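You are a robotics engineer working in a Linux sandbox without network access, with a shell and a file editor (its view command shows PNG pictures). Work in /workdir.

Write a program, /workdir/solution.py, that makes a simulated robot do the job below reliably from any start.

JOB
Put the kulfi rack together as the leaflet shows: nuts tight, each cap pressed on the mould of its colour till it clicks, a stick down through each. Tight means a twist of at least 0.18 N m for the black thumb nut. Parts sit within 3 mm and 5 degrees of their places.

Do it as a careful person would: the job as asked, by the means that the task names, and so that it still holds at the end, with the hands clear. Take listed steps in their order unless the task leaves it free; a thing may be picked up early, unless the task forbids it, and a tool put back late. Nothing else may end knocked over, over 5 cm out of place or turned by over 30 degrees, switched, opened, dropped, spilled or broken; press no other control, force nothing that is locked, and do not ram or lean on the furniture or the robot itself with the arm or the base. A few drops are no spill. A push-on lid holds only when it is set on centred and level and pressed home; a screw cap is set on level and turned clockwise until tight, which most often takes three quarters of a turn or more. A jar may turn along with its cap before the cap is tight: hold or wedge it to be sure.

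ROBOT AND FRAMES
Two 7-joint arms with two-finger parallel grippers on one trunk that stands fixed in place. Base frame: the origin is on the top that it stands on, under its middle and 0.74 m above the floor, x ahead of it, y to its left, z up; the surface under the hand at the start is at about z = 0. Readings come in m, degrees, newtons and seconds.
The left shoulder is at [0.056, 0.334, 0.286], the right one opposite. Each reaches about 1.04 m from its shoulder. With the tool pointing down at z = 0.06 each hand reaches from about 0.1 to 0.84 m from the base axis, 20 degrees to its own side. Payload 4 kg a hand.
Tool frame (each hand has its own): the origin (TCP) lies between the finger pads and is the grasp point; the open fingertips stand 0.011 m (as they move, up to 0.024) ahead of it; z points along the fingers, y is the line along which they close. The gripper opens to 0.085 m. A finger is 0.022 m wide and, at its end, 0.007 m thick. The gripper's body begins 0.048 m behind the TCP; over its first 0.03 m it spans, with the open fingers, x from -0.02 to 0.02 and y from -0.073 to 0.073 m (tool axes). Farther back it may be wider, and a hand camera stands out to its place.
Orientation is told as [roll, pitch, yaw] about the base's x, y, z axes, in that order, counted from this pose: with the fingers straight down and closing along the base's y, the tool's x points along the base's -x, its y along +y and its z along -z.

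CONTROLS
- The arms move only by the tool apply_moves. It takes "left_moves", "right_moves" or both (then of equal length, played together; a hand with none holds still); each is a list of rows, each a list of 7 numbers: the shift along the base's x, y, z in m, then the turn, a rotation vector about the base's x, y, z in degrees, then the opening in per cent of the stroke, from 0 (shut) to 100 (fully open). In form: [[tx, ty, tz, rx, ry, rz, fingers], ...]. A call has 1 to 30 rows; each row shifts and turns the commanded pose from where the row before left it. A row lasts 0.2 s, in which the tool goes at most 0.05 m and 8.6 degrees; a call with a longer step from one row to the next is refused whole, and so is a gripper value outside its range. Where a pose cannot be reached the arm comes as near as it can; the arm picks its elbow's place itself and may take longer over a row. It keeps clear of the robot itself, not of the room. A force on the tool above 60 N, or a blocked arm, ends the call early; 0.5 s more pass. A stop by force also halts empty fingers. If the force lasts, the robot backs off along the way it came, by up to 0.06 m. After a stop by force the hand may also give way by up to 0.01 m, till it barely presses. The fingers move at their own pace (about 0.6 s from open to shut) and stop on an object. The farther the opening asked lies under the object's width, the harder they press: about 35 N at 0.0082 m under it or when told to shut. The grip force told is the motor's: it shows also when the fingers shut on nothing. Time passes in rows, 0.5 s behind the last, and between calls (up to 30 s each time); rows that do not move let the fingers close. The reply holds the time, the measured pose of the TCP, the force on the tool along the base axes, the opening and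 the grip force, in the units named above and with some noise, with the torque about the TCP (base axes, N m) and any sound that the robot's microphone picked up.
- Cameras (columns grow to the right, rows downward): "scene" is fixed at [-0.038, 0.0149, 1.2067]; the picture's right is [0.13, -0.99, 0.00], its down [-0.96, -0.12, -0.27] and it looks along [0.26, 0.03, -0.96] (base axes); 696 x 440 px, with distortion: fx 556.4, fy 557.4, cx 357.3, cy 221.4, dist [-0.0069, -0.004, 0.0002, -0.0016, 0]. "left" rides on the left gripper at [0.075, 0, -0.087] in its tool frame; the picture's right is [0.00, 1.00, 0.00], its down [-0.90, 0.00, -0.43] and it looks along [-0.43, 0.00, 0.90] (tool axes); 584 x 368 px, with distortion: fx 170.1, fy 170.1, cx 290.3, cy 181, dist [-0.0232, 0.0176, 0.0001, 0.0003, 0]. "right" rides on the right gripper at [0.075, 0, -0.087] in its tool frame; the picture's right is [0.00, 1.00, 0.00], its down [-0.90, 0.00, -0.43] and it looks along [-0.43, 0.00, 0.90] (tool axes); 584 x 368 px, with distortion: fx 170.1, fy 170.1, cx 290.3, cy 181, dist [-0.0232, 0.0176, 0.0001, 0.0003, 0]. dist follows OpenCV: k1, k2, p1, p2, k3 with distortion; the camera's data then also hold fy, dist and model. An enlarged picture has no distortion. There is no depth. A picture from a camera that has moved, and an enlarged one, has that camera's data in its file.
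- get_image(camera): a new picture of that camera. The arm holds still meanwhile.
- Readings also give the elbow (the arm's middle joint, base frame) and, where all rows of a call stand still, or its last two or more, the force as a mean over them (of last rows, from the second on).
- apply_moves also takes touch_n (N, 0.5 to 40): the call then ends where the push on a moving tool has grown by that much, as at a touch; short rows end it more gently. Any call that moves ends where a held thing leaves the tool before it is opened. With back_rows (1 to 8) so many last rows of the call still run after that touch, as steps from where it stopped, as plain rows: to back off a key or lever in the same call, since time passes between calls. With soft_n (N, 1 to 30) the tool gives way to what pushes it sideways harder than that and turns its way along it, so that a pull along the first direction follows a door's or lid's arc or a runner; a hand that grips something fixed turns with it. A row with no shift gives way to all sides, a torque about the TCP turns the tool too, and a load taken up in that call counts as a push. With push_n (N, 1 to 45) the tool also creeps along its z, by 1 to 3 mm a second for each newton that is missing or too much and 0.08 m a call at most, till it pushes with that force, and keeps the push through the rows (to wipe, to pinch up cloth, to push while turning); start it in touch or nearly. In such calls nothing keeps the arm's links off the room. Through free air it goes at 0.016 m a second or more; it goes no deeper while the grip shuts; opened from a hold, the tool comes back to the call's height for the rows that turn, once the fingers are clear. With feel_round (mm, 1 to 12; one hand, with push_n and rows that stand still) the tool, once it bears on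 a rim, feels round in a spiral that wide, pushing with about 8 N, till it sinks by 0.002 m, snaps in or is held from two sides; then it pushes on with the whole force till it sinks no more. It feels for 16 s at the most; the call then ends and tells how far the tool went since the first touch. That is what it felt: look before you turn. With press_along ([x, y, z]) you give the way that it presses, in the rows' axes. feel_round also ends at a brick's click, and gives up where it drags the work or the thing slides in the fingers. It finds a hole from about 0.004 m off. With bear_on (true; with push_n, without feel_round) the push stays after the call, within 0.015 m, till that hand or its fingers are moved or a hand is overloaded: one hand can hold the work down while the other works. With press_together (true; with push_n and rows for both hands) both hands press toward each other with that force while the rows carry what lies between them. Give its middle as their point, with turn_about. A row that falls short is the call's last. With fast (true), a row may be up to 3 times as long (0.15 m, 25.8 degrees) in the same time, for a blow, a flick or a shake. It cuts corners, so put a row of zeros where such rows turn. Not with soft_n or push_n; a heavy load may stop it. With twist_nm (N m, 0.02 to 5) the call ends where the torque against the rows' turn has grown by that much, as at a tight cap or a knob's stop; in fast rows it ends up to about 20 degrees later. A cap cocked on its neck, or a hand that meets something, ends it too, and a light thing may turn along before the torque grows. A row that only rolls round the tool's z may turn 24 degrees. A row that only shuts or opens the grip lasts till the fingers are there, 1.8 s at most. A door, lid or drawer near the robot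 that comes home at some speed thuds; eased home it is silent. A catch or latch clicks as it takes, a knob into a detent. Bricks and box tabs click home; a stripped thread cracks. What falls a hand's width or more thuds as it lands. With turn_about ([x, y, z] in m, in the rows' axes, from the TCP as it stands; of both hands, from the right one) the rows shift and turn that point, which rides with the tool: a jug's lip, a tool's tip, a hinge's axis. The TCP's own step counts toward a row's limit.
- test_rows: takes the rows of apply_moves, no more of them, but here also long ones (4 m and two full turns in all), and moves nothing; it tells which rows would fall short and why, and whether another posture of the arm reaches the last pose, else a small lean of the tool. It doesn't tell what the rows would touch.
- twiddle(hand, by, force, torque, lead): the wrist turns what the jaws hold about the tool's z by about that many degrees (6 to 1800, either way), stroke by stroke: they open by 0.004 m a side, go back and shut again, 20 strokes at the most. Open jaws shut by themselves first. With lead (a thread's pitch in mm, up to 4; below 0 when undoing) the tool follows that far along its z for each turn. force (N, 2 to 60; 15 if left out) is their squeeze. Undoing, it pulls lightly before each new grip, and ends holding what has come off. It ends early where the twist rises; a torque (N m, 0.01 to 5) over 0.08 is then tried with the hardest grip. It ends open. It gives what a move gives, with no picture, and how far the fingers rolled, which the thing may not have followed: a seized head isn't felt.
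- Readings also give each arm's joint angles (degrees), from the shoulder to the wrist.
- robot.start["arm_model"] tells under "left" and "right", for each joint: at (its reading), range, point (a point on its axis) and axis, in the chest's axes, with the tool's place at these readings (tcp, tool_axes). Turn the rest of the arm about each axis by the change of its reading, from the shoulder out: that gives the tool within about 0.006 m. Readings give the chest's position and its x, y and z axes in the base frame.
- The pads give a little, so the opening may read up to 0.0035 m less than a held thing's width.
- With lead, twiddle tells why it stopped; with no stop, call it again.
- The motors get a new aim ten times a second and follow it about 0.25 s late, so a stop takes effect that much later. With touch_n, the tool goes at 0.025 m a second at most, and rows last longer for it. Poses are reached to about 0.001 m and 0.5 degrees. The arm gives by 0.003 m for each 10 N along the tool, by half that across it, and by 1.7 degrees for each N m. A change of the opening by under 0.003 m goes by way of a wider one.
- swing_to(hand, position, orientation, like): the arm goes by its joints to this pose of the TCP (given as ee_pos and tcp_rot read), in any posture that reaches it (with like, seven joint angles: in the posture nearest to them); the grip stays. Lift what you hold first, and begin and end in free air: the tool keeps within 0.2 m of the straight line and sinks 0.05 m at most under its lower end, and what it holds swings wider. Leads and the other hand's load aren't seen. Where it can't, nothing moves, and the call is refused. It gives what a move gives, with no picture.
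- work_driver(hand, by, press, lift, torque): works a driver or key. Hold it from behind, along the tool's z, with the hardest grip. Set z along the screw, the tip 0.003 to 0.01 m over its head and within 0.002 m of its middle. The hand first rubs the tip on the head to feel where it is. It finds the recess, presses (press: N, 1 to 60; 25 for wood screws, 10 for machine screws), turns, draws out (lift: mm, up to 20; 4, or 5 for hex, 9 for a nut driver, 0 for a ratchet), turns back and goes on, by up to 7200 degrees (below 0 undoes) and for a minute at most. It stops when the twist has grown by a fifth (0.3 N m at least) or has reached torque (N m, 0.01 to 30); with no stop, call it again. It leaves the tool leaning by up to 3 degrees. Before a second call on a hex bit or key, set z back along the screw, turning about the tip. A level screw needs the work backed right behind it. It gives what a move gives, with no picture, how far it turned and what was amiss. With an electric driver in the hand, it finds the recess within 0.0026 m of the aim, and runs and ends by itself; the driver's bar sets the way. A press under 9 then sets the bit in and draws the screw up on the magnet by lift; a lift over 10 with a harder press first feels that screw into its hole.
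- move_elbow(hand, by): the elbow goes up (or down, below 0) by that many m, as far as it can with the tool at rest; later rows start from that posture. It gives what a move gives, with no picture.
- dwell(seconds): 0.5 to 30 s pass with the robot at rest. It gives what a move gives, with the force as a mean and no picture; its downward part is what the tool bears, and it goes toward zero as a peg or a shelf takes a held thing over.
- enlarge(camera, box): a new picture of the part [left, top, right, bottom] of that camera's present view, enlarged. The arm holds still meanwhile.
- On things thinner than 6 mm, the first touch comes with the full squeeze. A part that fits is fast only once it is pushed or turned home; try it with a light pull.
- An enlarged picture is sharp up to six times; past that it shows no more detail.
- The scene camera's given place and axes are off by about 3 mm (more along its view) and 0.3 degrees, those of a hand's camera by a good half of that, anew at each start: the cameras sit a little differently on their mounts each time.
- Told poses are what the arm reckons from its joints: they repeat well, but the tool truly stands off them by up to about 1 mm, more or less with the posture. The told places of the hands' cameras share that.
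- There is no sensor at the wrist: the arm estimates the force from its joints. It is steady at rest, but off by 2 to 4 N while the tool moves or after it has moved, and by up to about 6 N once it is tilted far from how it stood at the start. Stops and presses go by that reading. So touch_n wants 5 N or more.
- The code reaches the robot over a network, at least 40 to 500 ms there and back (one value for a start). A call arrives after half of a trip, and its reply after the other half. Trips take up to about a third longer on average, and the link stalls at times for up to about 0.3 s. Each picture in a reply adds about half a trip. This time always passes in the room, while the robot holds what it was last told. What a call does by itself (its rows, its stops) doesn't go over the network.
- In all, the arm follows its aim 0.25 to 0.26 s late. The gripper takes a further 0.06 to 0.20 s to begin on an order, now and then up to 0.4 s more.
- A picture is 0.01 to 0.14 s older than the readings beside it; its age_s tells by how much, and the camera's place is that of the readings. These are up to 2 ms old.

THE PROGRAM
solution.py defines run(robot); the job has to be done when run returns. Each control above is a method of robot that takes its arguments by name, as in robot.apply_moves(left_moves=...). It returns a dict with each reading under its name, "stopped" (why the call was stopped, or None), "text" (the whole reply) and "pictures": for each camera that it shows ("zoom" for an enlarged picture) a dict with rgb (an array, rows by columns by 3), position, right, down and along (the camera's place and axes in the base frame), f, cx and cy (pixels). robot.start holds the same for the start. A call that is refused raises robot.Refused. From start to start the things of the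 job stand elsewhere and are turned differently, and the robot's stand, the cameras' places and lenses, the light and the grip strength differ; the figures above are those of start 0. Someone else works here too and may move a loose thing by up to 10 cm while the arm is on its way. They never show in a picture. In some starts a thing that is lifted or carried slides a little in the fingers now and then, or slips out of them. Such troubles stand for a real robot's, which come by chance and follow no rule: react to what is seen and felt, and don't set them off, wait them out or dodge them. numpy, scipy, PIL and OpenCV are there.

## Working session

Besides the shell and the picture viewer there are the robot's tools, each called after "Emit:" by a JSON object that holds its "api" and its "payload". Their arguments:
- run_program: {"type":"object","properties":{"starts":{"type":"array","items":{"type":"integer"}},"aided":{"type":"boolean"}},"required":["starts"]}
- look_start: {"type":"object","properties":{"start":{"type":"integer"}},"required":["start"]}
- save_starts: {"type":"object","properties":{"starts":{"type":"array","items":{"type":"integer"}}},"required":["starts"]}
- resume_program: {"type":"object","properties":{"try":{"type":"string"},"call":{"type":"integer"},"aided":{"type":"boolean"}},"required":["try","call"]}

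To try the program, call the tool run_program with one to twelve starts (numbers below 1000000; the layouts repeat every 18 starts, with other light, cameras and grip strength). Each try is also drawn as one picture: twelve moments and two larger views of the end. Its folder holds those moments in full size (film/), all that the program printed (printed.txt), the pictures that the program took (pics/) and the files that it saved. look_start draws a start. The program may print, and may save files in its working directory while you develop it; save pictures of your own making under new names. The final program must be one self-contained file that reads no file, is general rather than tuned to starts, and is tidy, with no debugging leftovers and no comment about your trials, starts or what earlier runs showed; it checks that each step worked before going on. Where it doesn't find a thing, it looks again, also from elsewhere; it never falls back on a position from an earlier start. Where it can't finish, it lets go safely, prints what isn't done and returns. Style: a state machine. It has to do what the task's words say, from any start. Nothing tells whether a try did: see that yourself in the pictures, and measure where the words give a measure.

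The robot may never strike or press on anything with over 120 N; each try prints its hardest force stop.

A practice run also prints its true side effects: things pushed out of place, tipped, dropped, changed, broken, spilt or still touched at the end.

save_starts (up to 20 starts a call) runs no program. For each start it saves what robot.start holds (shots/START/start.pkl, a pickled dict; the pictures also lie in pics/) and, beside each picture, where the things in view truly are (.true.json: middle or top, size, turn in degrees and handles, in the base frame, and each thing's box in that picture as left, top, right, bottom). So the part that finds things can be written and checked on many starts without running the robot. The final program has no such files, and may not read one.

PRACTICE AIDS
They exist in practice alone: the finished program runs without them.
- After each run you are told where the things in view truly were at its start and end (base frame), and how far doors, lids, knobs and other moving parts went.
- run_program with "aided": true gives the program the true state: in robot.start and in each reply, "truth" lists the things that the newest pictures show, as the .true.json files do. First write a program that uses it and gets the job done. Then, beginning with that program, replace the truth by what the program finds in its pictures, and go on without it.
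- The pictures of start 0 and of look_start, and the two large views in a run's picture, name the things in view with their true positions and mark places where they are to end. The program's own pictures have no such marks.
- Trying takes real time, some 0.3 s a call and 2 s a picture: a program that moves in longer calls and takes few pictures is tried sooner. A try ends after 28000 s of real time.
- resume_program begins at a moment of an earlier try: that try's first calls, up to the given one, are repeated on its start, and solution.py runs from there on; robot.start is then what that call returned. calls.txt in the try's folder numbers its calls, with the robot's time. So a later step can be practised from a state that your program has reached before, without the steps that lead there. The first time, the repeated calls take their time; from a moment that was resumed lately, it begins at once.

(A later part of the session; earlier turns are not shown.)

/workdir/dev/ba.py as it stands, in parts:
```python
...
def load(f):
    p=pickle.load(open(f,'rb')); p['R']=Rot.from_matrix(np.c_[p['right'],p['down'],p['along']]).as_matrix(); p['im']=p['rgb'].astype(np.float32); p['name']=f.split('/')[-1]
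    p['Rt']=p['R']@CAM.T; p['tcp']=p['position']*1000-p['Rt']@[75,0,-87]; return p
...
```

```bash
cd /workdir && cat src/10_base.py dev/lib0.py dev/collect.py
```

```text
"""Puts the kulfi rack together: guide, thumb nuts, moulds, caps and sticks, in the leaflet's order.

Lengths are in metres and angles in degrees. Every part's frame has its origin in the middle of its
foot and z along its axis; the rack's x runs along its row of moulds.
"""
from dataclasses import dataclass, field
from enum import Enum, auto
from functools import cached_property, lru_cache
from itertools import product

import cv2
import numpy as np
from scipy.ndimage import gaussian_filter1d
from scipy.spatial import ConvexHull
from scipy.spatial.transform import Rotation

# ---------------------------------------------------------------------------------------------- frames

X, Y, Z = np.eye(3)


def norm(v):
    return np.linalg.norm(v, axis=-1)


def unit(v):
    return v / np.maximum(norm(v), 1e-12)[..., None]


def turn(vector):
    """The rotation matrix of a rotation vector."""
    return Rotation.from_rotvec(vector, degrees=True).as_matrix()


def turn_vector(matrix):
    return Rotation.from_matrix(matrix).as_rotvec(degrees=True)


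def angle_between(a, b):
    return np.degrees(np.arctan2(norm(np.cross(a, b)), np.dot(a, b)))


def turn_onto(a, b):
    """The least rotation that takes direction a to direction b."""
    axis = np.cross(a, b)
    return turn((unit(axis) if norm(axis) > 1e-9 else X) * angle_between(a, b))


def wrap(angle, period=360):
    return (angle + period / 2) % period - period / 2


class Pose:
    """A rigid frame: origin p, and axes in the columns of R."""

    def __init__(self, p=(0, 0, 0), R=np.eye(3)):
        self.p, self.R = np.array(p, float), np.array(R, float)

    def __matmul__(self, other):
        return Pose(self.p + self.R @ other.p, self.R @ other.R)

    def __call__(self, points):
        return np.asarray(points) @ self.R.T + self.p

    def local(self, points):
        return (np.asarray(points) - self.p) @ self.R

    def shifted(self, by):
        return Pose(self.p + by, self.R)

    def at_height(self, z):
        return Pose([self.p[0], self.p[1], z], self.R)

    @property
    def inverse(self):
        return Pose(-self.p @ self.R, self.R.T)

    @property
    def axis(self):
        return self.R[:, 2]

    @property
    def tilt(self):
        return angle_between(self.axis, Z)

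    @property
    def yaw(self):
        return np.degrees(np.arctan2(-self.R[0, 1], self.R[1, 1]))


def flat(x, y, z=0.0, yaw=0.0):
    return Pose([x, y, z], turn(Z * yaw))


def hand_axes(yaw, lean=0.0):
    """Tool axes for fingers pointing down, leaning about their closing line; above 0 the camera is on top."""
    return turn(Z * yaw) @ turn(Y * (180 + lean))
import numpy as np, pickle, time
from scipy.spatial.transform import Rotation as Rot
R0=np.diag([-1.,1.,-1.])
def rot_of(rpy): return Rot.from_euler('xyz',rpy,degrees=True).as_matrix()@R0
def down(yaw): return rot_of([0,0,yaw])
class B:
    def __init__(s,robot):
        s.r=robot; s.st=dict(robot.start); s.grip={h:min(100,s.st[h+'_width']/0.085*100) if s.st[h+'_gripper_force']<5 else 0 for h in('left','right')}; s.n=0; s.log=[]; s.cp={h:s.pos(h) for h in s.grip}; s.cR={h:s.R(h) for h in s.grip}
    def up(s,r):
        for k,v in r.items():
            if k!='pictures': s.st[k]=v
        return r
    def pos(s,h): return np.array(s.st[h+'_ee_pos'])
    def R(s,h): return rot_of(s.st[h+'_tcp_rot'])
    def show(s,h,tag,r):
        extra=[l for l in r['text'].split('\n') if not l.startswith(('left_','right_','chest','t:','right joints','left joints'))]
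        print(tag,'t',s.st['t'],s.st[h+'_ee_pos'],s.st[h+'_tcp_rot'],'F',s.st[h+'_contact_force'],'T',s.st[h+'_ft_torque'],'w',s.st[h+'_width'],s.st[h+'_gripper_force'],extra)
    def rows(s,h,rows,**kw):
        r=s.up(s.r.apply_moves(**{h+'_moves':[[float(x) for x in q] for q in rows]},**kw)); return r
    def go(s,h,p=None,R=None,g=None,step=0.04,turn=None,tag='go',hold=0,**kw):
        if g is not None: s.grip[h]=g
        d=np.zeros(3) if p is None else np.array(p)-s.cp[h]
        rv=np.zeros(3) if R is None else Rot.from_matrix(R@s.cR[h].T).as_rotvec(degrees=True)
        if turn is not None: rv=np.array([0,0,turn])
        n=int(max(1,np.ceil(np.linalg.norm(d)/step),np.ceil(np.linalg.norm(rv)/8.4)))
        rows=[list(d/n)+list(rv/n)+[s.grip[h]]]*n+[[0]*6+[s.grip[h]]]*hold
        for i in range(0,len(rows),30):
            r=s.rows(h,rows[i:i+30],**kw)
            if r['stopped']: break
        s.cp[h]=s.cp[h]+d; s.cR[h]=Rot.from_rotvec(rv,degrees=True).as_matrix()@s.cR[h]
        if r['stopped'] or 'push_n' in kw or 'soft_n' in kw: s.sync(h)
        if tag: s.show(h,tag,r)
        return r
    def sync(s,h): s.cp[h]=s.pos(h); s.cR[h]=s.R(h)
    def fine(s,h,p,R,tol=0.0004,tag='fine'):
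        s.go(h,p,R,tag='')
        for k in range(8):
            e=np.array(p)-s.pos(h); rv=Rot.from_matrix(R@s.R(h).T).as_rotvec(degrees=True)
            if np.linalg.norm(e[:2])<tol and np.linalg.norm(rv)<0.2: break
            s.go(h,s.cp[h]+0.6*e,Rot.from_rotvec(rv*0.6,degrees=True).as_matrix()@s.cR[h],tag='')
        print(tag,k,np.round(e*1000,1),np.round(rv,1),s.st[h+'_contact_force'])
    def tr(s,name,cam='scene'):
        r=s.r.get_image(camera=cam); o=things(r['truth'],name); print('  TRUE',[(t['centre'],t['yaw'],t['tilt'],t['foot_top_z']) for t in o]); return o
    def pic(s,cam,name,box=None):
        r=s.r.get_image(camera=cam) if box is None else s.r.enlarge(camera=cam,box=[float(b) for b in box])
        p=dict(list(r['pictures'].values())[0]); p['state']={k:v for k,v in s.st.items() if k not in('pictures','arm_model')}; p['truth']=r.get('truth')
        if 'truth' in r: s.st['truth']=r['truth']
        pickle.dump(p,open(name+'.pkl','wb')); return p
    def zoom(s,h,name,P,rad):
        R=s.R(h); c=s.pos(h)+R@[0.075,0,-0.087]
        C=R@np.array([[0,1,0],[-.9033,0,-.429],[-.429,0,.9033]]).T
        v=C.T@(np.array(P)-c); u=170.1*v[:2]/v[2]+[290.3,181]; r=max(31,170.1*rad/v[2])
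        return s.pic(h,name,[max(0,u[0]-r),max(0,u[1]-r),min(584,u[0]+r),min(368,u[1]+r)])
def things(t,name):
    t=t['things'] if isinstance(t,dict) else t
    return [x for x in t if name in x['name']]
def Rz(a): return Rot.from_euler('z',a,degrees=True).as_matrix()
def Ry(a): return Rot.from_euler('y',a,degrees=True).as_matrix()
def lean(yaw,l): return down(yaw)@Ry(l)
def natural(h,p,R):
    s=1 if h=='left' else -1
    w=np.array(p)-R[:,2]*0.3095-[0.06,0.33*s,0.286]; d=np.linalg.norm(w); a,b=.4208,.3143
    q4=np.degrees(np.arccos((d*d-a*a-b*b)/(2*a*b))); az=np.degrees(np.arctan2(w[1],w[0]))
    q2=np.degrees(np.arccos(w[2]/d)-np.arccos((a*a+d*d-b*b)/(2*a*d)))
    M=(Rz(az)@Ry(q2+q4)).T@R@np.diag([-1,-1,1.])
    q5,q6,q7=Rot.from_matrix(M).as_euler('ZYZ',degrees=True)
    return [float(x) for x in(-s*az,q2,0,q4,s*q5,q6,s*q7)]
def swing(b,h,p,R):
    q=natural(h,p,R)
    r=b.up(b.r.swing_to(hand=h,position=[float(x) for x in p],orientation=[float(x) for x in Rot.from_matrix(R@R0).as_euler('xyz',degrees=True)],like=q))
    b.cp[h]=np.array(p,float); b.cR[h]=R
    print('swing',b.st['t'],np.round(q),b.st[h+'_joint angles'],np.round((b.pos(h)-p)*1000,1),r['stopped'])
def run(robot):
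    b=B(robot)
    for h,s in(('left',1),('right',-1)):
        p=b.pos(h); b.go(h,[p[0],p[1],.34],tag=''); b.go(h,[.3,.65*s,.33],down(90*s),step=.049,tag='')
    p=robot.start['pictures']['scene']; b.pic('scene','sc0',[0,0,696,440])
    for h,s in(('left',1),('right',-1)):
        for k,y in enumerate((.14,.31,.48,.65)):
            b.go(h,[.3,y*s,.33],down(90*s),g=0 if k==2 else 100,step=.049,tag='')
            b.pic(h,f's_{h}{k}',[108,0,473,230])
            if k==0:
                for sg in(-1,1): b.zoom(h,f'f_{h}100_{sg}',b.pos(h)+b.R(h)@[0.011,sg*.0465,-0.008],0.01)
            if k==2: b.zoom(h,f'f_{h}0_0',b.pos(h)+b.R(h)@[0.011,0,0.003],0.01)
```

```bash
cd /workdir && cat runs/016_start3/calls.txt | cut -c1-220; cat runs/016_start3/printed.txt | cut -c1-300; ls runs/016_start3 runs/016_start3/film
```

```text
1 1.0 s apply_moves
2 3.9 s apply_moves
3 5.2 s apply_moves
4 9.5 s apply_moves
5 9.6 s enlarge
6 11.6 s apply_moves
7 11.7 s enlarge
8 11.8 s enlarge
9 11.9 s enlarge
10 13.5 s apply_moves
11 13.5 s enlarge
12 14.9 s apply_moves
13 15.0 s enlarge
14 15.1 s enlarge
15 16.8 s apply_moves
16 16.9 s enlarge
17 19.7 s apply_moves
18 19.8 s enlarge
19 19.9 s enlarge
20 20.0 s enlarge
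21 21.4 s apply_moves
22 21.5 s enlarge
23 22.9 s apply_moves
24 23.0 s enlarge
25 23.1 s enlarge
26 24.5 s apply_moves
27 24.6 s enlarge
runs/016_start3:
calls.txt
f_left0_0.pkl
f_left100_-1.pkl
f_left100_1.pkl
f_right0_0.pkl
f_right100_-1.pkl
f_right100_1.pkl
film
film.png
pics
printed.txt
s_left0.pkl
s_left1.pkl
s_left2.pkl
s_left3.pkl
s_right0.pkl
s_right1.pkl
s_right2.pkl
s_right3.pkl
sc0.pkl
solution.py

runs/016_start3/film:
00_0s.png
01_0s.png
02_5s.png
03_5s.png
04_12s.png
05_12s.png
06_17s.png
07_17s.png
08_23s.png
09_23s.png
10_25s.png
11_25s.png
```

```bash
cd /workdir && python3 -c "
import pickle
for s in (3,4,6,11):
  for n in ['sc0']+[f's_{h}{k}' for h in('left','right') for k in range(4)]:
    p=pickle.load(open(f'runs/016_start{s}/{n}.pkl','rb')); st=p['state']
    print(s,n,st['t'],st['left_ee_pos'],st['left_tcp_rot'],st['left_elbow'],st['right_ee_pos'],st['right_tcp_rot'],st['right_elbow'],st['stopped'])
"
```

```text
3 sc0 9.5 [0.3001, 0.6505, 0.3295] [-0.2, -0.1, 89.9] [0.319, 0.3371, 0.618] [0.3003, -0.6487, 0.33] [-0.3, 0.1, -89.9] [0.1779, -0.3651, 0.6879] None
3 s_left0 11.6 [0.2994, 0.3494, 0.3292] [-0.2, -0.4, 89.9] [0.315, 0.068, 0.4949] [0.3003, -0.6486, 0.3304] [-0.3, 0.1, -89.9] [0.177, -0.365, 0.6888] None
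3 s_left1 13.5 [0.299, 0.52, 0.3294] [-0.2, 0.0, 90.0] [0.357, 0.2211, 0.5639] [0.3006, -0.6483, 0.3304] [-0.3, 0.1, -89.9] [0.177, -0.365, 0.6888] None
3 s_left2 14.9 [0.2993, 0.6899, 0.3287] [-0.3, 0.2, 89.8] [0.362, 0.39, 0.5729] [0.3004, -0.6486, 0.3303] [-0.3, 0.2, -89.9] [0.178, -0.365, 0.688] None
3 s_left3 16.8 [0.299, 0.8596, 0.3294] [-0.2, 0.0, 89.9] [0.317, 0.5701, 0.5171] [0.3004, -0.6485, 0.3304] [-0.3, 0.1, -89.9] [0.1769, -0.365, 0.6891] None
3 s_right0 19.7 [0.2992, 0.8594, 0.3293] [-0.3, -0.2, 89.9] [0.3181, 0.5689, 0.5171] [0.2999, -0.137, 0.3305] [-0.2, -0.3, -89.9] [0.066, -0.333, 0.7071] None
3 s_right1 21.4 [0.2992, 0.8594, 0.3293] [-0.3, -0.1, 89.9] [0.3181, 0.5689, 0.5171] [0.3001, -0.3092, 0.3298] [-0.1, 0.3, -90.0] [-0.003, -0.365, 0.7001] None
3 s_right2 22.9 [0.2992, 0.8594, 0.3293] [-0.3, -0.1, 89.9] [0.3181, 0.5689, 0.5171] [0.3, -0.4789, 0.3306] [-0.1, 0.4, -89.8] [0.025, -0.3451, 0.7049] None
3 s_right3 24.5 [0.2992, 0.8593, 0.3292] [-0.3, -0.1, 89.9] [0.3181, 0.5689, 0.5171] [0.3, -0.6482, 0.3301] [-0.2, 0.2, -89.9] [0.1779, -0.364, 0.688] None
4 sc0 4.5 [0.5305, 0.0905, 0.3132] [0.2, 0.5, 1.1] [0.2888, 0.286, 0.636] [0.4543, -0.4338, 0.335] [-0.4, 0.7, -7.5] [0.1939, -0.592, 0.5871] stopped in row 3 (right hand): the arm was blocked; the commanded pose is now the measured one
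4 s_left0 6.2 [0.5032, 0.0975, 0.3093] [0.7, 1.0, 11.4] [0.2658, 0.2921, 0.6508] [0.4547, -0.4333, 0.335] [-0.4, 0.7, -7.4] [0.1939, -0.592, 0.5871] stopped in row 3 (left hand): the arm was blocked (forearm on something outside); the commanded pose is now the measured one
4 s_left1 8.8 [0.4876, 0.1133, 0.308] [0.9, 1.2, 16.9] [0.248, 0.3, 0.6608] [0.4547, -0.4334, 0.335] [-0.4, 0.7, -7.4] [0.1939, -0.592, 0.5871] stopped in row 3 (left hand): the arm was blocked; the commanded pose is now the measured one
4 s_left2 10.4 [0.4782, 0.1287, 0.3082] [1.4, 1.3, 20.3] [0.236, 0.3069, 0.6671] [0.4545, -0.4333, 0.3349] [-0.4, 0.7, -7.3] [0.1939, -0.592, 0.5871] stopped in row 2 (left hand): the arm was blocked; the commanded pose is now the measured one
4 s_left3 12.4 [0.4715, 0.1492, 0.3078] [1.7, 1.3, 23.0] [0.2241, 0.315, 0.6731] [0.4546, -0.4333, 0.3349] [-0.4, 0.7, -7.3] [0.1939, -0.592, 0.5871] stopped in row 2 (left hand): the arm was blocked; the commanded pose is now the measured one
4 s_right0 14.0 [0.4714, 0.1495, 0.308] [1.7, 1.2, 23.0] [0.224, 0.3159, 0.6732] [0.4476, -0.424, 0.3313] [-0.4, 1.3, -11.1] [0.1909, -0.5882, 0.5921] stopped in row 2 (right hand): the arm was blocked; the commanded pose is now the measured one
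4 s_right1 16.7 [0.4713, 0.1493, 0.3081] [1.7, 1.2, 23.0] [0.224, 0.3159, 0.6732] [0.421, -0.4048, 0.3292] [-0.7, 0.8, -24.8] [0.1619, -0.5719, 0.6151] stopped in row 4 (right hand): the arm was blocked; the commanded pose is now the measured one
4 s_right2 19.6 [0.4714, 0.1494, 0.308] [1.7, 1.3, 23.0] [0.224, 0.3159, 0.6732] [0.3, -0.4801, 0.3297] [0.5, 0.1, -90.0] [-0.015, -0.5159, 0.6561] None
4 s_right3 22.1 [0.4713, 0.1493, 0.3082] [1.6, 1.2, 23.0] [0.224, 0.3159, 0.6732] [0.2998, -0.6501, 0.3295] [0.1, 0.6, -90.2] [-0.0081, -0.5911, 0.6091] None
6 sc0 6.4 [0.3736, 0.4736, 0.3006] [0.0, 0.7, 49.7] [0.0971, 0.3661, 0.7041] [0.4421, -0.11, 0.2947] [-0.4, 0.2, -5.0] [0.207, -0.3019, 0.679] stopped in row 3 (right hand): the arm was blocked; the commanded pose is now the measured one
6 s_left0 9.2 [0.3001, 0.1395, 0.33] [0.0, -0.3, 89.8] [0.067, 0.338, 0.7071] [0.4416, -0.1095, 0.2948] [-0.4, 0.2, -5.0] [0.207, -0.3019, 0.679] None
6 s_left1 11.1 [0.3004, 0.3104, 0.3304] [-0.1, 0.1, 89.9] [-0.0092, 0.3109, 0.701] [0.4419, -0.1092, 0.2948] [-0.4, 0.2, -4.9] [0.208, -0.3009, 0.6789] None
6 s_left2 13.4 [0.3007, 0.479, 0.33] [0.0, 0.0, 90.1] [0.036, 0.3221, 0.7059] [0.4419, -0.1094, 0.2947] [-0.4, 0.2, -4.9] [0.208, -0.3019, 0.679] None
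6 s_left3 14.7 [0.301, 0.4862, 0.3308] [-0.1, 0.0, 89.5] [0.0391, 0.324, 0.7062] [0.4418, -0.1094, 0.2948] [-0.4, 0.2, -4.9] [0.208, -0.3019, 0.679] stopped in row 2 (left hand): the arm was blocked (forearm on something outside); the commanded pose is now the measured one
6 s_right0 17.6 [0.301, 0.4863, 0.3308] [-0.1, 0.0, 89.4] [0.0391, 0.324, 0.7062] [0.2997, -0.1391, 0.3297] [0.0, 0.1, -89.9] [0.0629, -0.3352, 0.7071] None
6 s_right1 20.3 [0.301, 0.4863, 0.3308] [-0.1, 0.0, 89.4] [0.0391, 0.324, 0.7062] [0.2999, -0.3084, 0.3296] [-0.1, 0.0, -90.1] [-0.006, -0.3429, 0.701] None
6 s_right2 21.9 [0.3009, 0.4863, 0.3308] [-0.1, 0.0, 89.5] [0.0391, 0.324, 0.7062] [0.3, -0.4798, 0.3298] [0.0, 0.5, -89.9] [0.031, -0.333, 0.7061] None
6 s_right3 23.6 [0.3009, 0.4864, 0.3308] [-0.1, 0.0, 89.5] [0.0391, 0.324, 0.7062] [0.2999, -0.6495, 0.3296] [0.0, 0.2, -90.0] [0.152, -0.378, 0.694] None
11 sc0 9.0 [0.3559, 0.4091, 0.3111] [0.9, 0.7, 52.7] [0.068, 0.339, 0.7059] [0.3011, -0.6499, 0.3303] [0.1, 0.2, -89.9] [0.3379, -0.3409, 0.6012] None
11 s_left0 11.7 [0.3005, 0.1401, 0.3302] [0.3, -0.2, 90.0] [0.0661, 0.3358, 0.7069] [0.3009, -0.65, 0.3302] [0.3, 0.0, -89.9] [0.3379, -0.34, 0.6019] None
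11 s_left1 14.8 [0.3013, 0.3102, 0.3297] [0.2, -0.1, 90.0] [-0.0049, 0.321, 0.7011] [0.301, -0.65, 0.3302] [0.3, 0.0, -89.9] [0.3379, -0.34, 0.6019] None
11 s_left2 16.6 [0.2991, 0.4361, 0.3309] [-0.1, 0.7, 89.6] [0.016, 0.3189, 0.7039] [0.3012, -0.6497, 0.3303] [0.3, 0.0, -89.9] [0.3379, -0.34, 0.6019] stopped in row 4 (left hand): the arm was blocked; the commanded pose is now the measured one
11 s_left3 18.0 [0.298, 0.4392, 0.3315] [-0.1, 0.4, 87.8] [0.015, 0.319, 0.704] [0.3011, -0.6498, 0.3303] [0.3, 0.0, -89.9] [0.3379, -0.34, 0.6019] stopped in row 2 (left hand): the arm was blocked (hand on something outside); the commanded pose is now the measured one
11 s_right0 20.3 [0.2978, 0.4396, 0.3315] [-0.1, 0.4, 87.7] [0.015, 0.319, 0.704] [0.3, -0.3491, 0.3291] [0.3, -0.3, -89.9] [0.314, -0.0679, 0.496] None
11 s_right1 22.7 [0.2978, 0.4395, 0.3315] [-0.1, 0.5, 87.8] [0.0151, 0.3181, 0.704] [0.2992, -0.5197, 0.3294] [0.3, 0.1, -89.9] [0.357, -0.2211, 0.564] None
11 s_right2 24.4 [0.2977, 0.4395, 0.3315] [-0.1, 0.5, 87.8] [0.0151, 0.3181, 0.704] [0.3002, -0.6897, 0.3294] [0.2, 0.2, -89.8] [0.3621, -0.39, 0.5729] None
11 s_right3 26.7 [0.2978, 0.4395, 0.3315] [-0.1, 0.5, 87.8] [0.0151, 0.3181, 0.704] [0.2994, -0.8597, 0.3288] [0.5, 0.1, -89.9] [0.3168, -0.5709, 0.5159] None
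```

View /workdir/runs/016_start3/film.png

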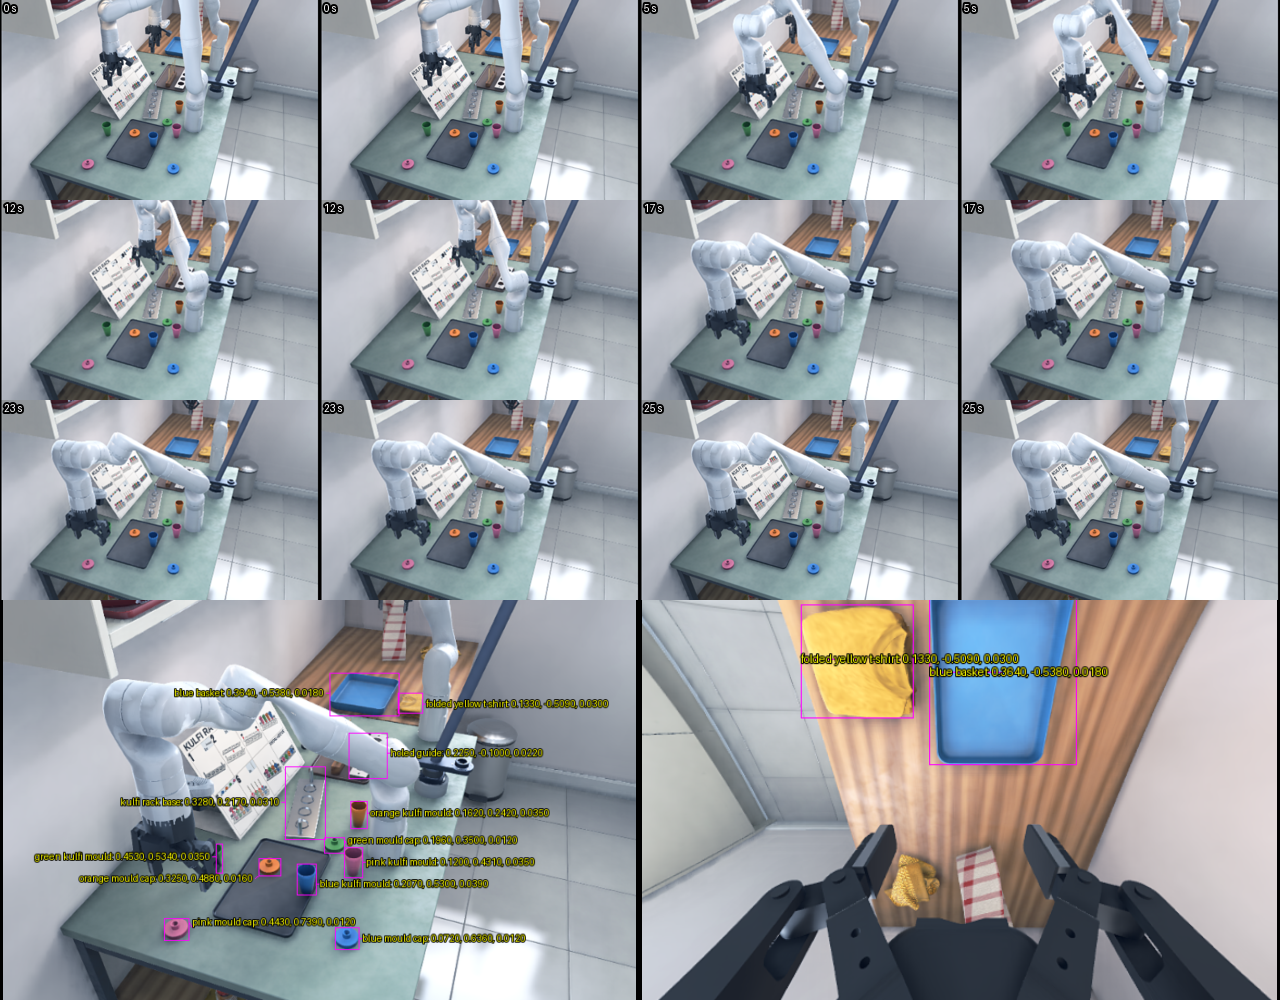

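View /workdir/runs/016_start4/film.png

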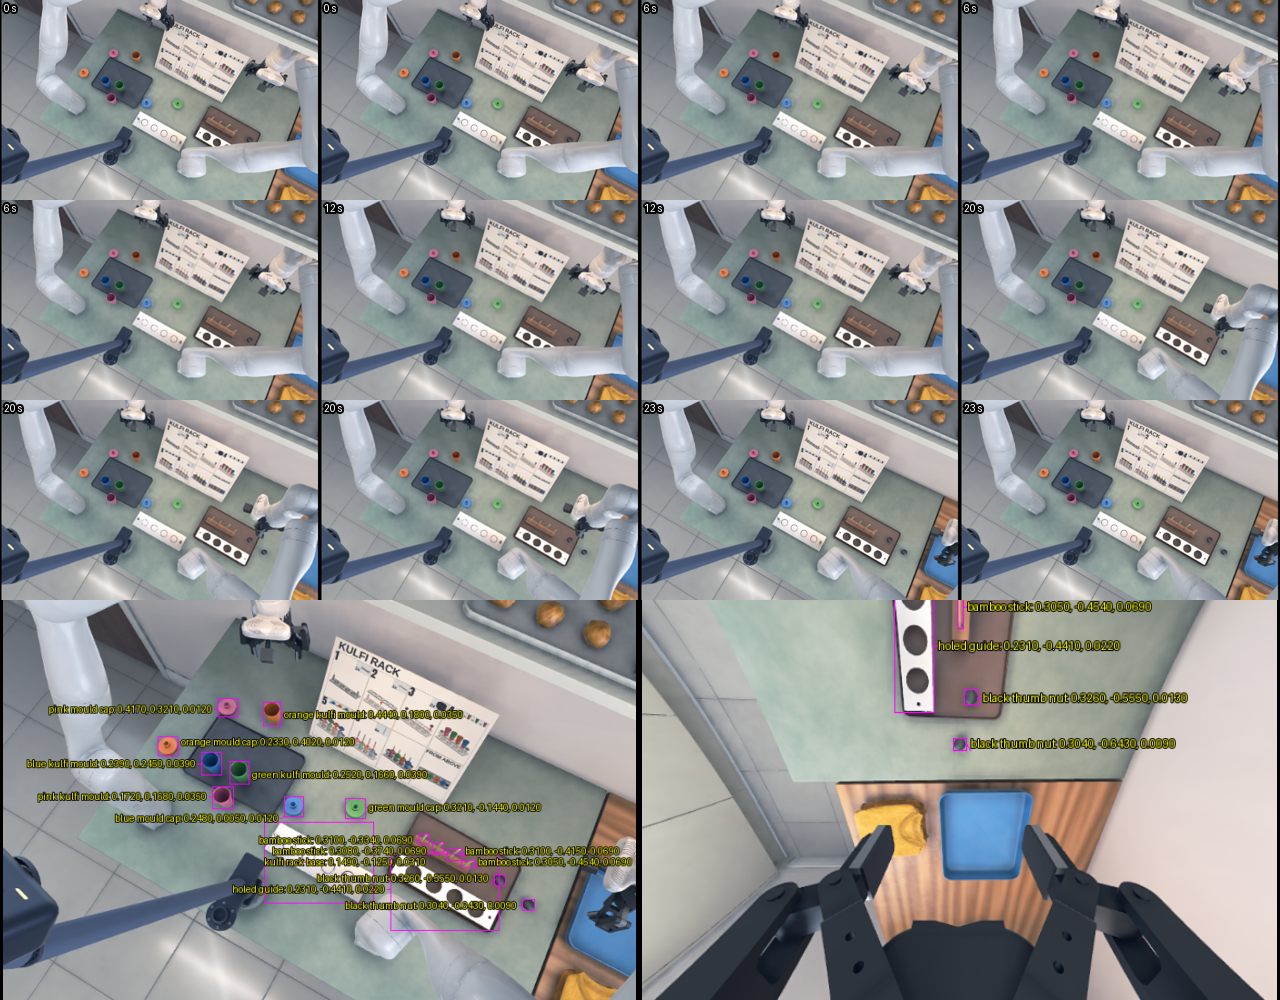

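View /workdir/runs/016_start6/film.png

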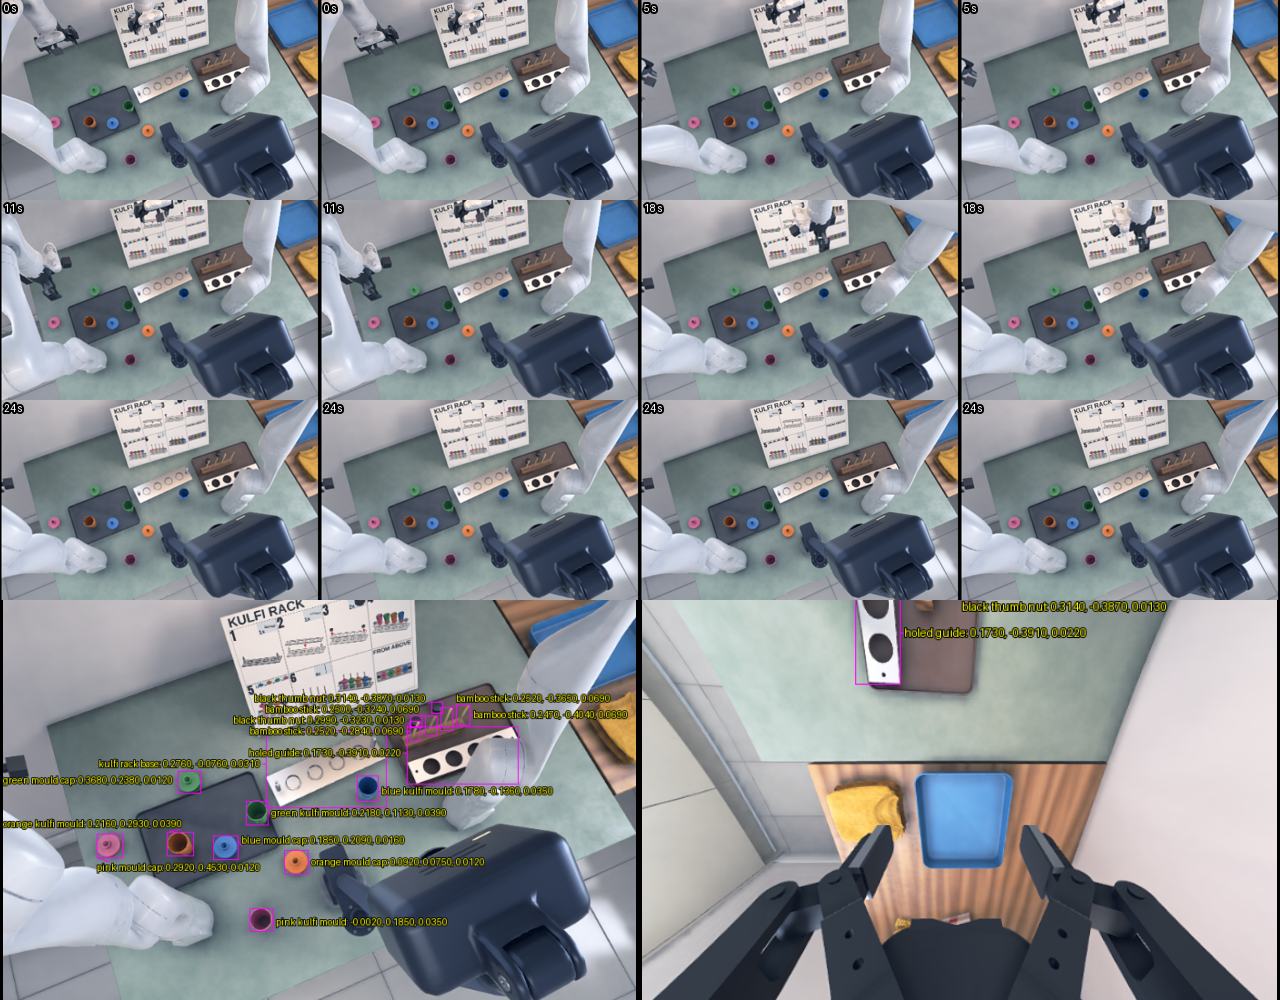

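View /workdir/runs/016_start11/film.png

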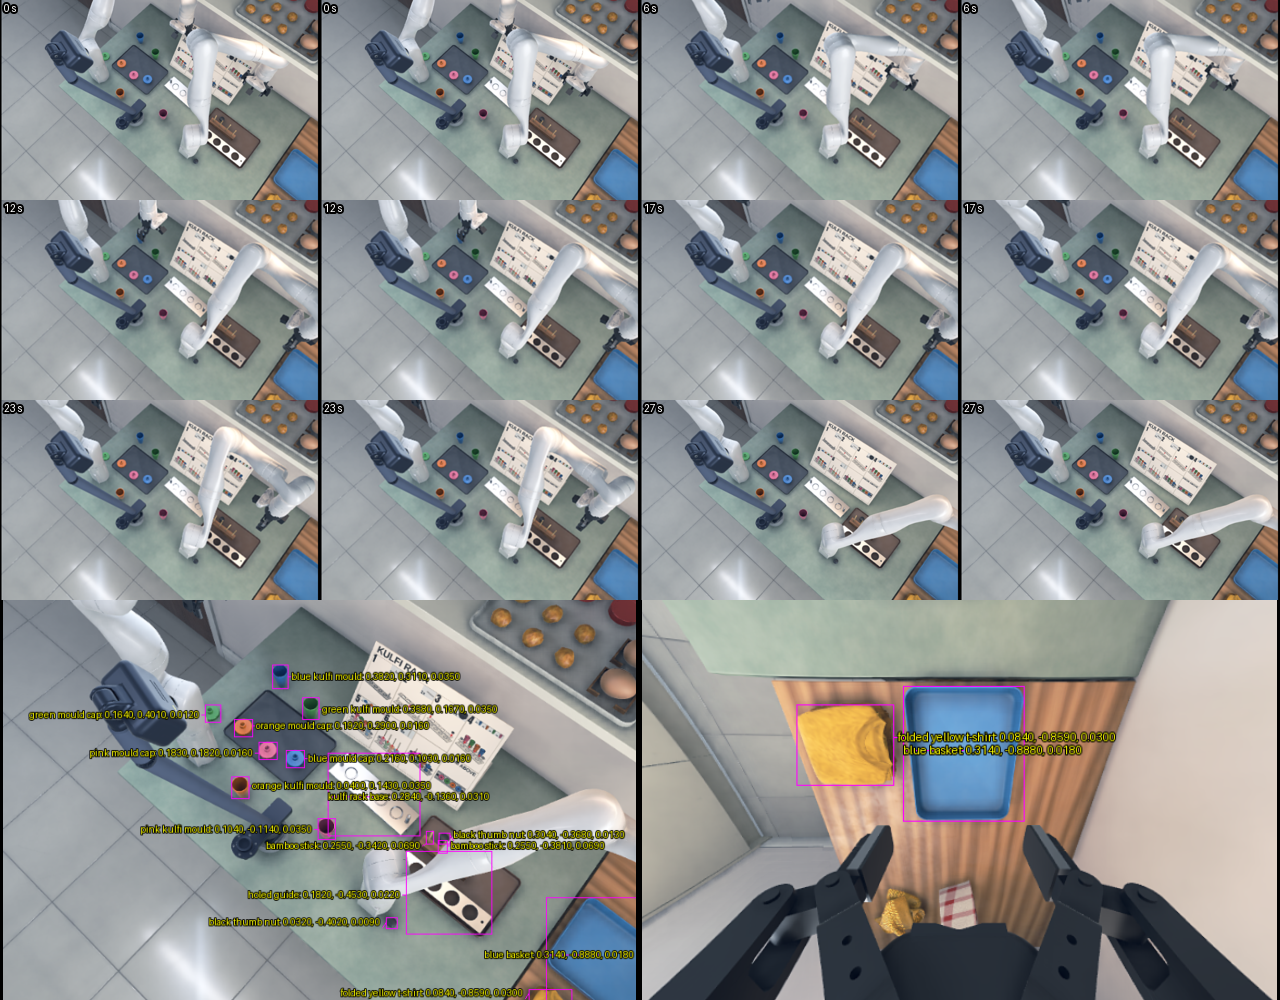

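```bash
cd /workdir && cat dev/grid.py; ls shots/4/pics; python3 dev/grid.py dev/g.png 3 shots/4/pics/*scene.png shots/4/pics/*left.png shots/4/pics/*right.png shots/6/pics/*scene.png shots/6/pics/*left.png shots/6/pics/*right.png shots/11/pics/*scene.png shots/11/pics/*left.png shots/11/pics/*right.png; python3 -c "
import pickle
for s in range(36):
    d=pickle.load(open(f'shots/{s}/start.pkl','rb')); print(s,d['left_ee_pos'],d['left_elbow'],d['right_ee_pos'],d['right_elbow'],[round(float(x),2) for x in d['pictures']['scene']['position']])
"
```

```text
import sys,pickle
from PIL import Image, ImageDraw
out=sys.argv[1]; n=int(sys.argv[2]); fs=sys.argv[3:]
ims=[Image.fromarray(pickle.load(open(f,'rb'))['rgb']) if f.endswith('pkl') else Image.open(f).convert('RGB') for f in fs]
w=max(i.width for i in ims);h=max(i.height for i in ims)
W=Image.new('RGB',(w*n,h*((len(ims)+n-1)//n)))
for k,i in enumerate(ims):
    ImageDraw.Draw(i).text((3,3),fs[k].split('/')[-1],fill='red')
    W.paste(i,((k%n)*w,(k//n)*h))
W.save(out)
000_left.json
000_left.png
000_left.true.json
000_right.json
000_right.png
000_right.true.json
000_scene.json
000_scene.png
000_scene.true.json
0 [0.4589, 0.2913, 0.2578] [0.2272, 0.492, 0.6368] [0.4402, -0.1326, 0.2973] [0.2122, -0.337, 0.6781] [-0.04, 0.01, 1.21]
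1 [0.4181, 0.1901, 0.2751] [0.168, 0.3469, 0.6921] [0.4347, -0.1495, 0.2745] [0.208, -0.345, 0.679] [-0.02, -0.09, 1.12]
2 [0.455, 0.066, 0.2601] [0.236, 0.271, 0.6639] [0.4714, -0.2715, 0.2698] [0.2609, -0.5031, 0.6129] [-0.11, -0.04, 1.09]
3 [0.4073, 0.4764, 0.3139] [0.1381, 0.332, 0.699] [0.3737, 0.0449, 0.275] [0.182, -0.1911, 0.6639] [-0.14, 1.4, 0.97]
4 [0.5372, 0.0828, 0.2881] [0.297, 0.2829, 0.6309] [0.4705, -0.4137, 0.3344] [0.2161, -0.5869, 0.5809] [-0.02, -0.25, 1.18]
5 [0.4305, 0.1611, 0.2976] [0.201, 0.3632, 0.6809] [0.4697, -0.2734, 0.2715] [0.259, -0.5052, 0.613] [-0.05, -0.01, 1.12]
6 [0.4771, 0.2608, 0.2545] [0.2051, 0.37, 0.6791] [0.4538, -0.0778, 0.2179] [0.25, -0.2788, 0.6579] [-0.12, 0.09, 1.11]
7 [0.3632, 0.098, 0.3482] [0.1299, 0.3041, 0.7001] [0.4783, -0.2583, 0.3061] [0.2499, -0.475, 0.632] [0.03, -0.06, 1.13]
8 [0.3764, -0.0045, 0.2543] [0.1753, 0.2111, 0.6731] [0.2811, -0.751, 0.2497] [0.1619, -0.4801, 0.6651] [-0.15, 0.04, 1.15]
9 [0.541, 0.0474, 0.2901] [0.294, 0.2401, 0.624] [0.4348, -0.3263, 0.2794] [0.2201, -0.555, 0.6039] [-0.03, -0.26, 1.1]
10 [0.445, 0.1152, 0.2706] [0.22, 0.3131, 0.675] [0.3434, -0.1537, 0.3339] [0.089, -0.328, 0.7062] [-0.01, -0.69, 0.95]
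11 [0.4575, 0.0491, 0.2182] [0.264, 0.2661, 0.648] [0.4363, -0.3973, 0.2431] [0.2229, -0.1859, 0.646] [-0.25, -0.42, 1.42]
12 [0.4656, 0.2804, 0.2949] [0.204, 0.4451, 0.6641] [0.4316, -0.1579, 0.2922] [0.195, -0.348, 0.684] [-0.04, -0.03, 1.12]
13 [0.4437, 0.1214, 0.2821] [0.2131, 0.317, 0.6771] [0.397, -0.2321, 0.3345] [0.1471, -0.418, 0.6879] [-0.07, 0.05, 1.17]
14 [0.5366, 0.0864, 0.302] [0.2961, 0.2881, 0.6318] [0.4296, -0.3337, 0.3204] [0.2042, -0.5531, 0.6129] [-0.07, -0.33, 1.11]
15 [0.4412, 0.1287, 0.3078] [0.2, 0.3201, 0.6821] [0.482, -0.252, 0.3004] [0.2569, -0.4708, 0.63] [0.03, 0.13, 1.14]
16 [0.4241, 0.1771, 0.3049] [0.173, 0.3489, 0.691] [0.473, -0.2679, 0.2465] [0.222, -0.425, 0.6621] [0.0, -0.03, 1.19]
17 [0.3734, -0.0478, 0.2589] [0.191, 0.1918, 0.661] [0.4829, -0.5766, 0.2649] [0.2529, -0.379, 0.6571] [-0.49, -1.13, 0.9]
18 [0.4398, 0.3195, 0.2705] [0.205, 0.5231, 0.6309] [0.4517, -0.0868, 0.2808] [0.23, -0.2961, 0.6689] [-0.05, 0.11, 1.19]
19 [0.3834, 0.254, 0.3236] [0.0951, 0.36, 0.704] [0.3638, -0.096, 0.3399] [0.1318, -0.3031, 0.7] [0.01, -0.01, 1.14]
20 [0.4493, 0.0985, 0.2541] [0.2331, 0.3019, 0.6679] [0.4541, -0.299, 0.2491] [0.2528, -0.538, 0.5959] [-0.07, -0.09, 1.1]
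21 [0.4758, 0.5833, 0.269] [0.246, 0.3841, 0.6591] [0.3701, 0.0708, 0.3233] [0.1829, -0.18, 0.6592] [-0.27, 0.33, 1.53]
22 [0.5428, 0.028, 0.3013] [0.3061, 0.2352, 0.6142] [0.5325, -0.4788, 0.2199] [0.2979, -0.2959, 0.632] [-0.07, 0.05, 1.16]
23 [0.4329, 0.1543, 0.2555] [0.2092, 0.3442, 0.6789] [0.4951, -0.2234, 0.264] [0.2579, -0.416, 0.647] [0.05, -0.05, 1.15]
24 [0.4069, 0.2153, 0.2953] [0.1528, 0.3788, 0.6932] [0.4435, -0.1215, 0.287] [0.3069, -0.4039, 0.6189] [-0.05, 0.14, 1.13]
25 [0.3639, 0.0955, 0.3406] [0.133, 0.3029, 0.6989] [0.3954, -0.2364, 0.3308] [0.1441, -0.419, 0.689] [0.01, 0.02, 1.12]
26 [0.5434, 0.0167, 0.287] [0.3021, 0.2182, 0.612] [0.4166, -0.3507, 0.3206] [0.186, -0.564, 0.6119] [0.01, -0.27, 1.19]
27 [0.5429, 0.0317, 0.3061] [0.2952, 0.226, 0.6189] [0.4949, -0.4874, 0.291] [0.2499, -0.2988, 0.66] [0.03, 0.09, 1.2]
28 [0.3625, 0.1005, 0.3475] [0.131, 0.3089, 0.7] [0.4251, -0.176, 0.3186] [0.1781, -0.3611, 0.6891] [-0.13, -0.05, 1.1]
29 [0.3758, -0.0202, 0.2598] [0.186, 0.2101, 0.6692] [0.4555, -0.3787, 0.2819] [0.182, -0.252, 0.6812] [-0.1, 0.04, 1.14]
30 [0.4147, 0.1982, 0.2913] [0.1608, 0.3599, 0.6931] [0.3669, -0.0843, 0.3456] [0.141, -0.2989, 0.698] [-0.09, 0.05, 1.1]
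31 [0.5375, 0.0801, 0.2967] [0.292, 0.2762, 0.6321] [0.524, -0.3797, 0.2531] [0.26, -0.2289, 0.6419] [-0.5, 0.65, 1.07]
32 [0.5384, 0.0784, 0.3064] [0.2961, 0.278, 0.6298] [0.4651, -0.2794, 0.2439] [0.2129, -0.4309, 0.665] [-0.08, -0.13, 1.14]
33 [0.5352, 0.094, 0.262] [0.2979, 0.2909, 0.631] [0.4722, -0.2699, 0.2545] [0.2182, -0.426, 0.6641] [-0.05, -0.15, 1.12]
34 [0.3486, 0.1419, 0.3462] [0.1009, 0.3301, 0.7049] [0.3972, -0.2318, 0.3269] [0.1499, -0.419, 0.6868] [-0.01, -0.03, 1.19]
35 [0.5433, -0.0196, 0.327] [0.3031, 0.1789, 0.5939] [0.3787, -0.3897, 0.3126] [0.1521, -0.6048, 0.5911] [-0.06, 0.14, 1.12]
```

View /workdir/dev/g.png

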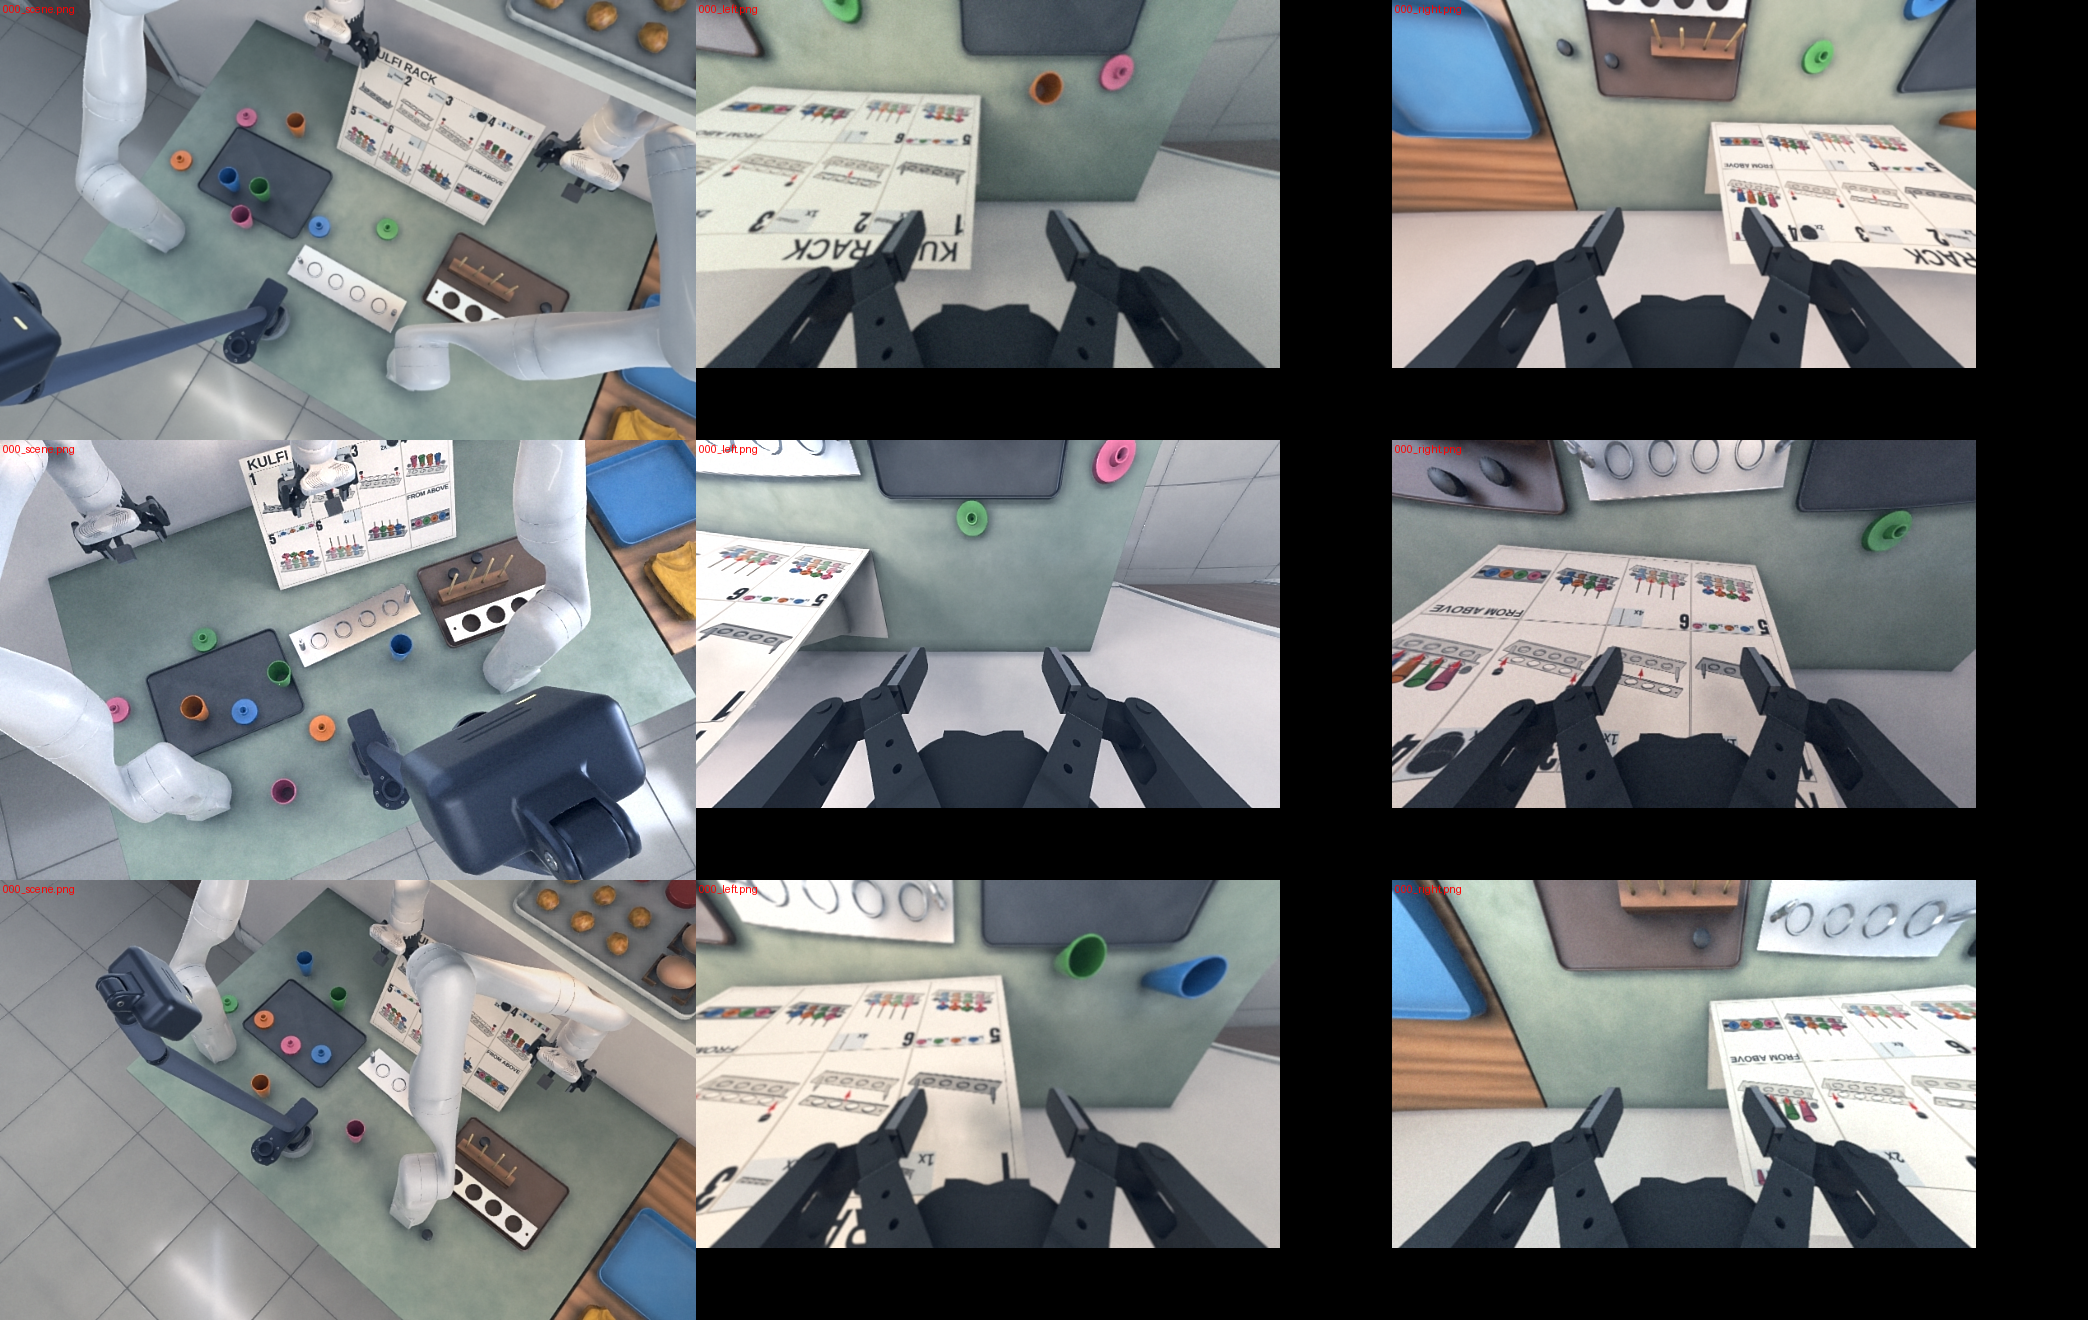

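```bash
cd /workdir && python3 dev/grid.py dev/g.png 2 shots/3/pics/*scene.png shots/10/pics/*scene.png shots/17/pics/*scene.png shots/21/pics/*scene.png shots/31/pics/*scene.png runs/016_start11/film/11*.png; ls runs/016_start11/pics | head -30
```

```text
000_left.json
000_left.png
000_right.json
000_right.png
000_scene.json
000_scene.png
006_zoom.json
006_zoom.png
009_zoom.json
009_zoom.png
010_zoom.json
010_zoom.png
011_zoom.json
011_zoom.png
013_zoom.json
013_zoom.png
015_zoom.json
015_zoom.png
016_zoom.json
016_zoom.png
019_zoom.json
019_zoom.png
021_zoom.json
021_zoom.png
022_zoom.json
022_zoom.png
023_zoom.json
023_zoom.png
026_zoom.json
026_zoom.png
```

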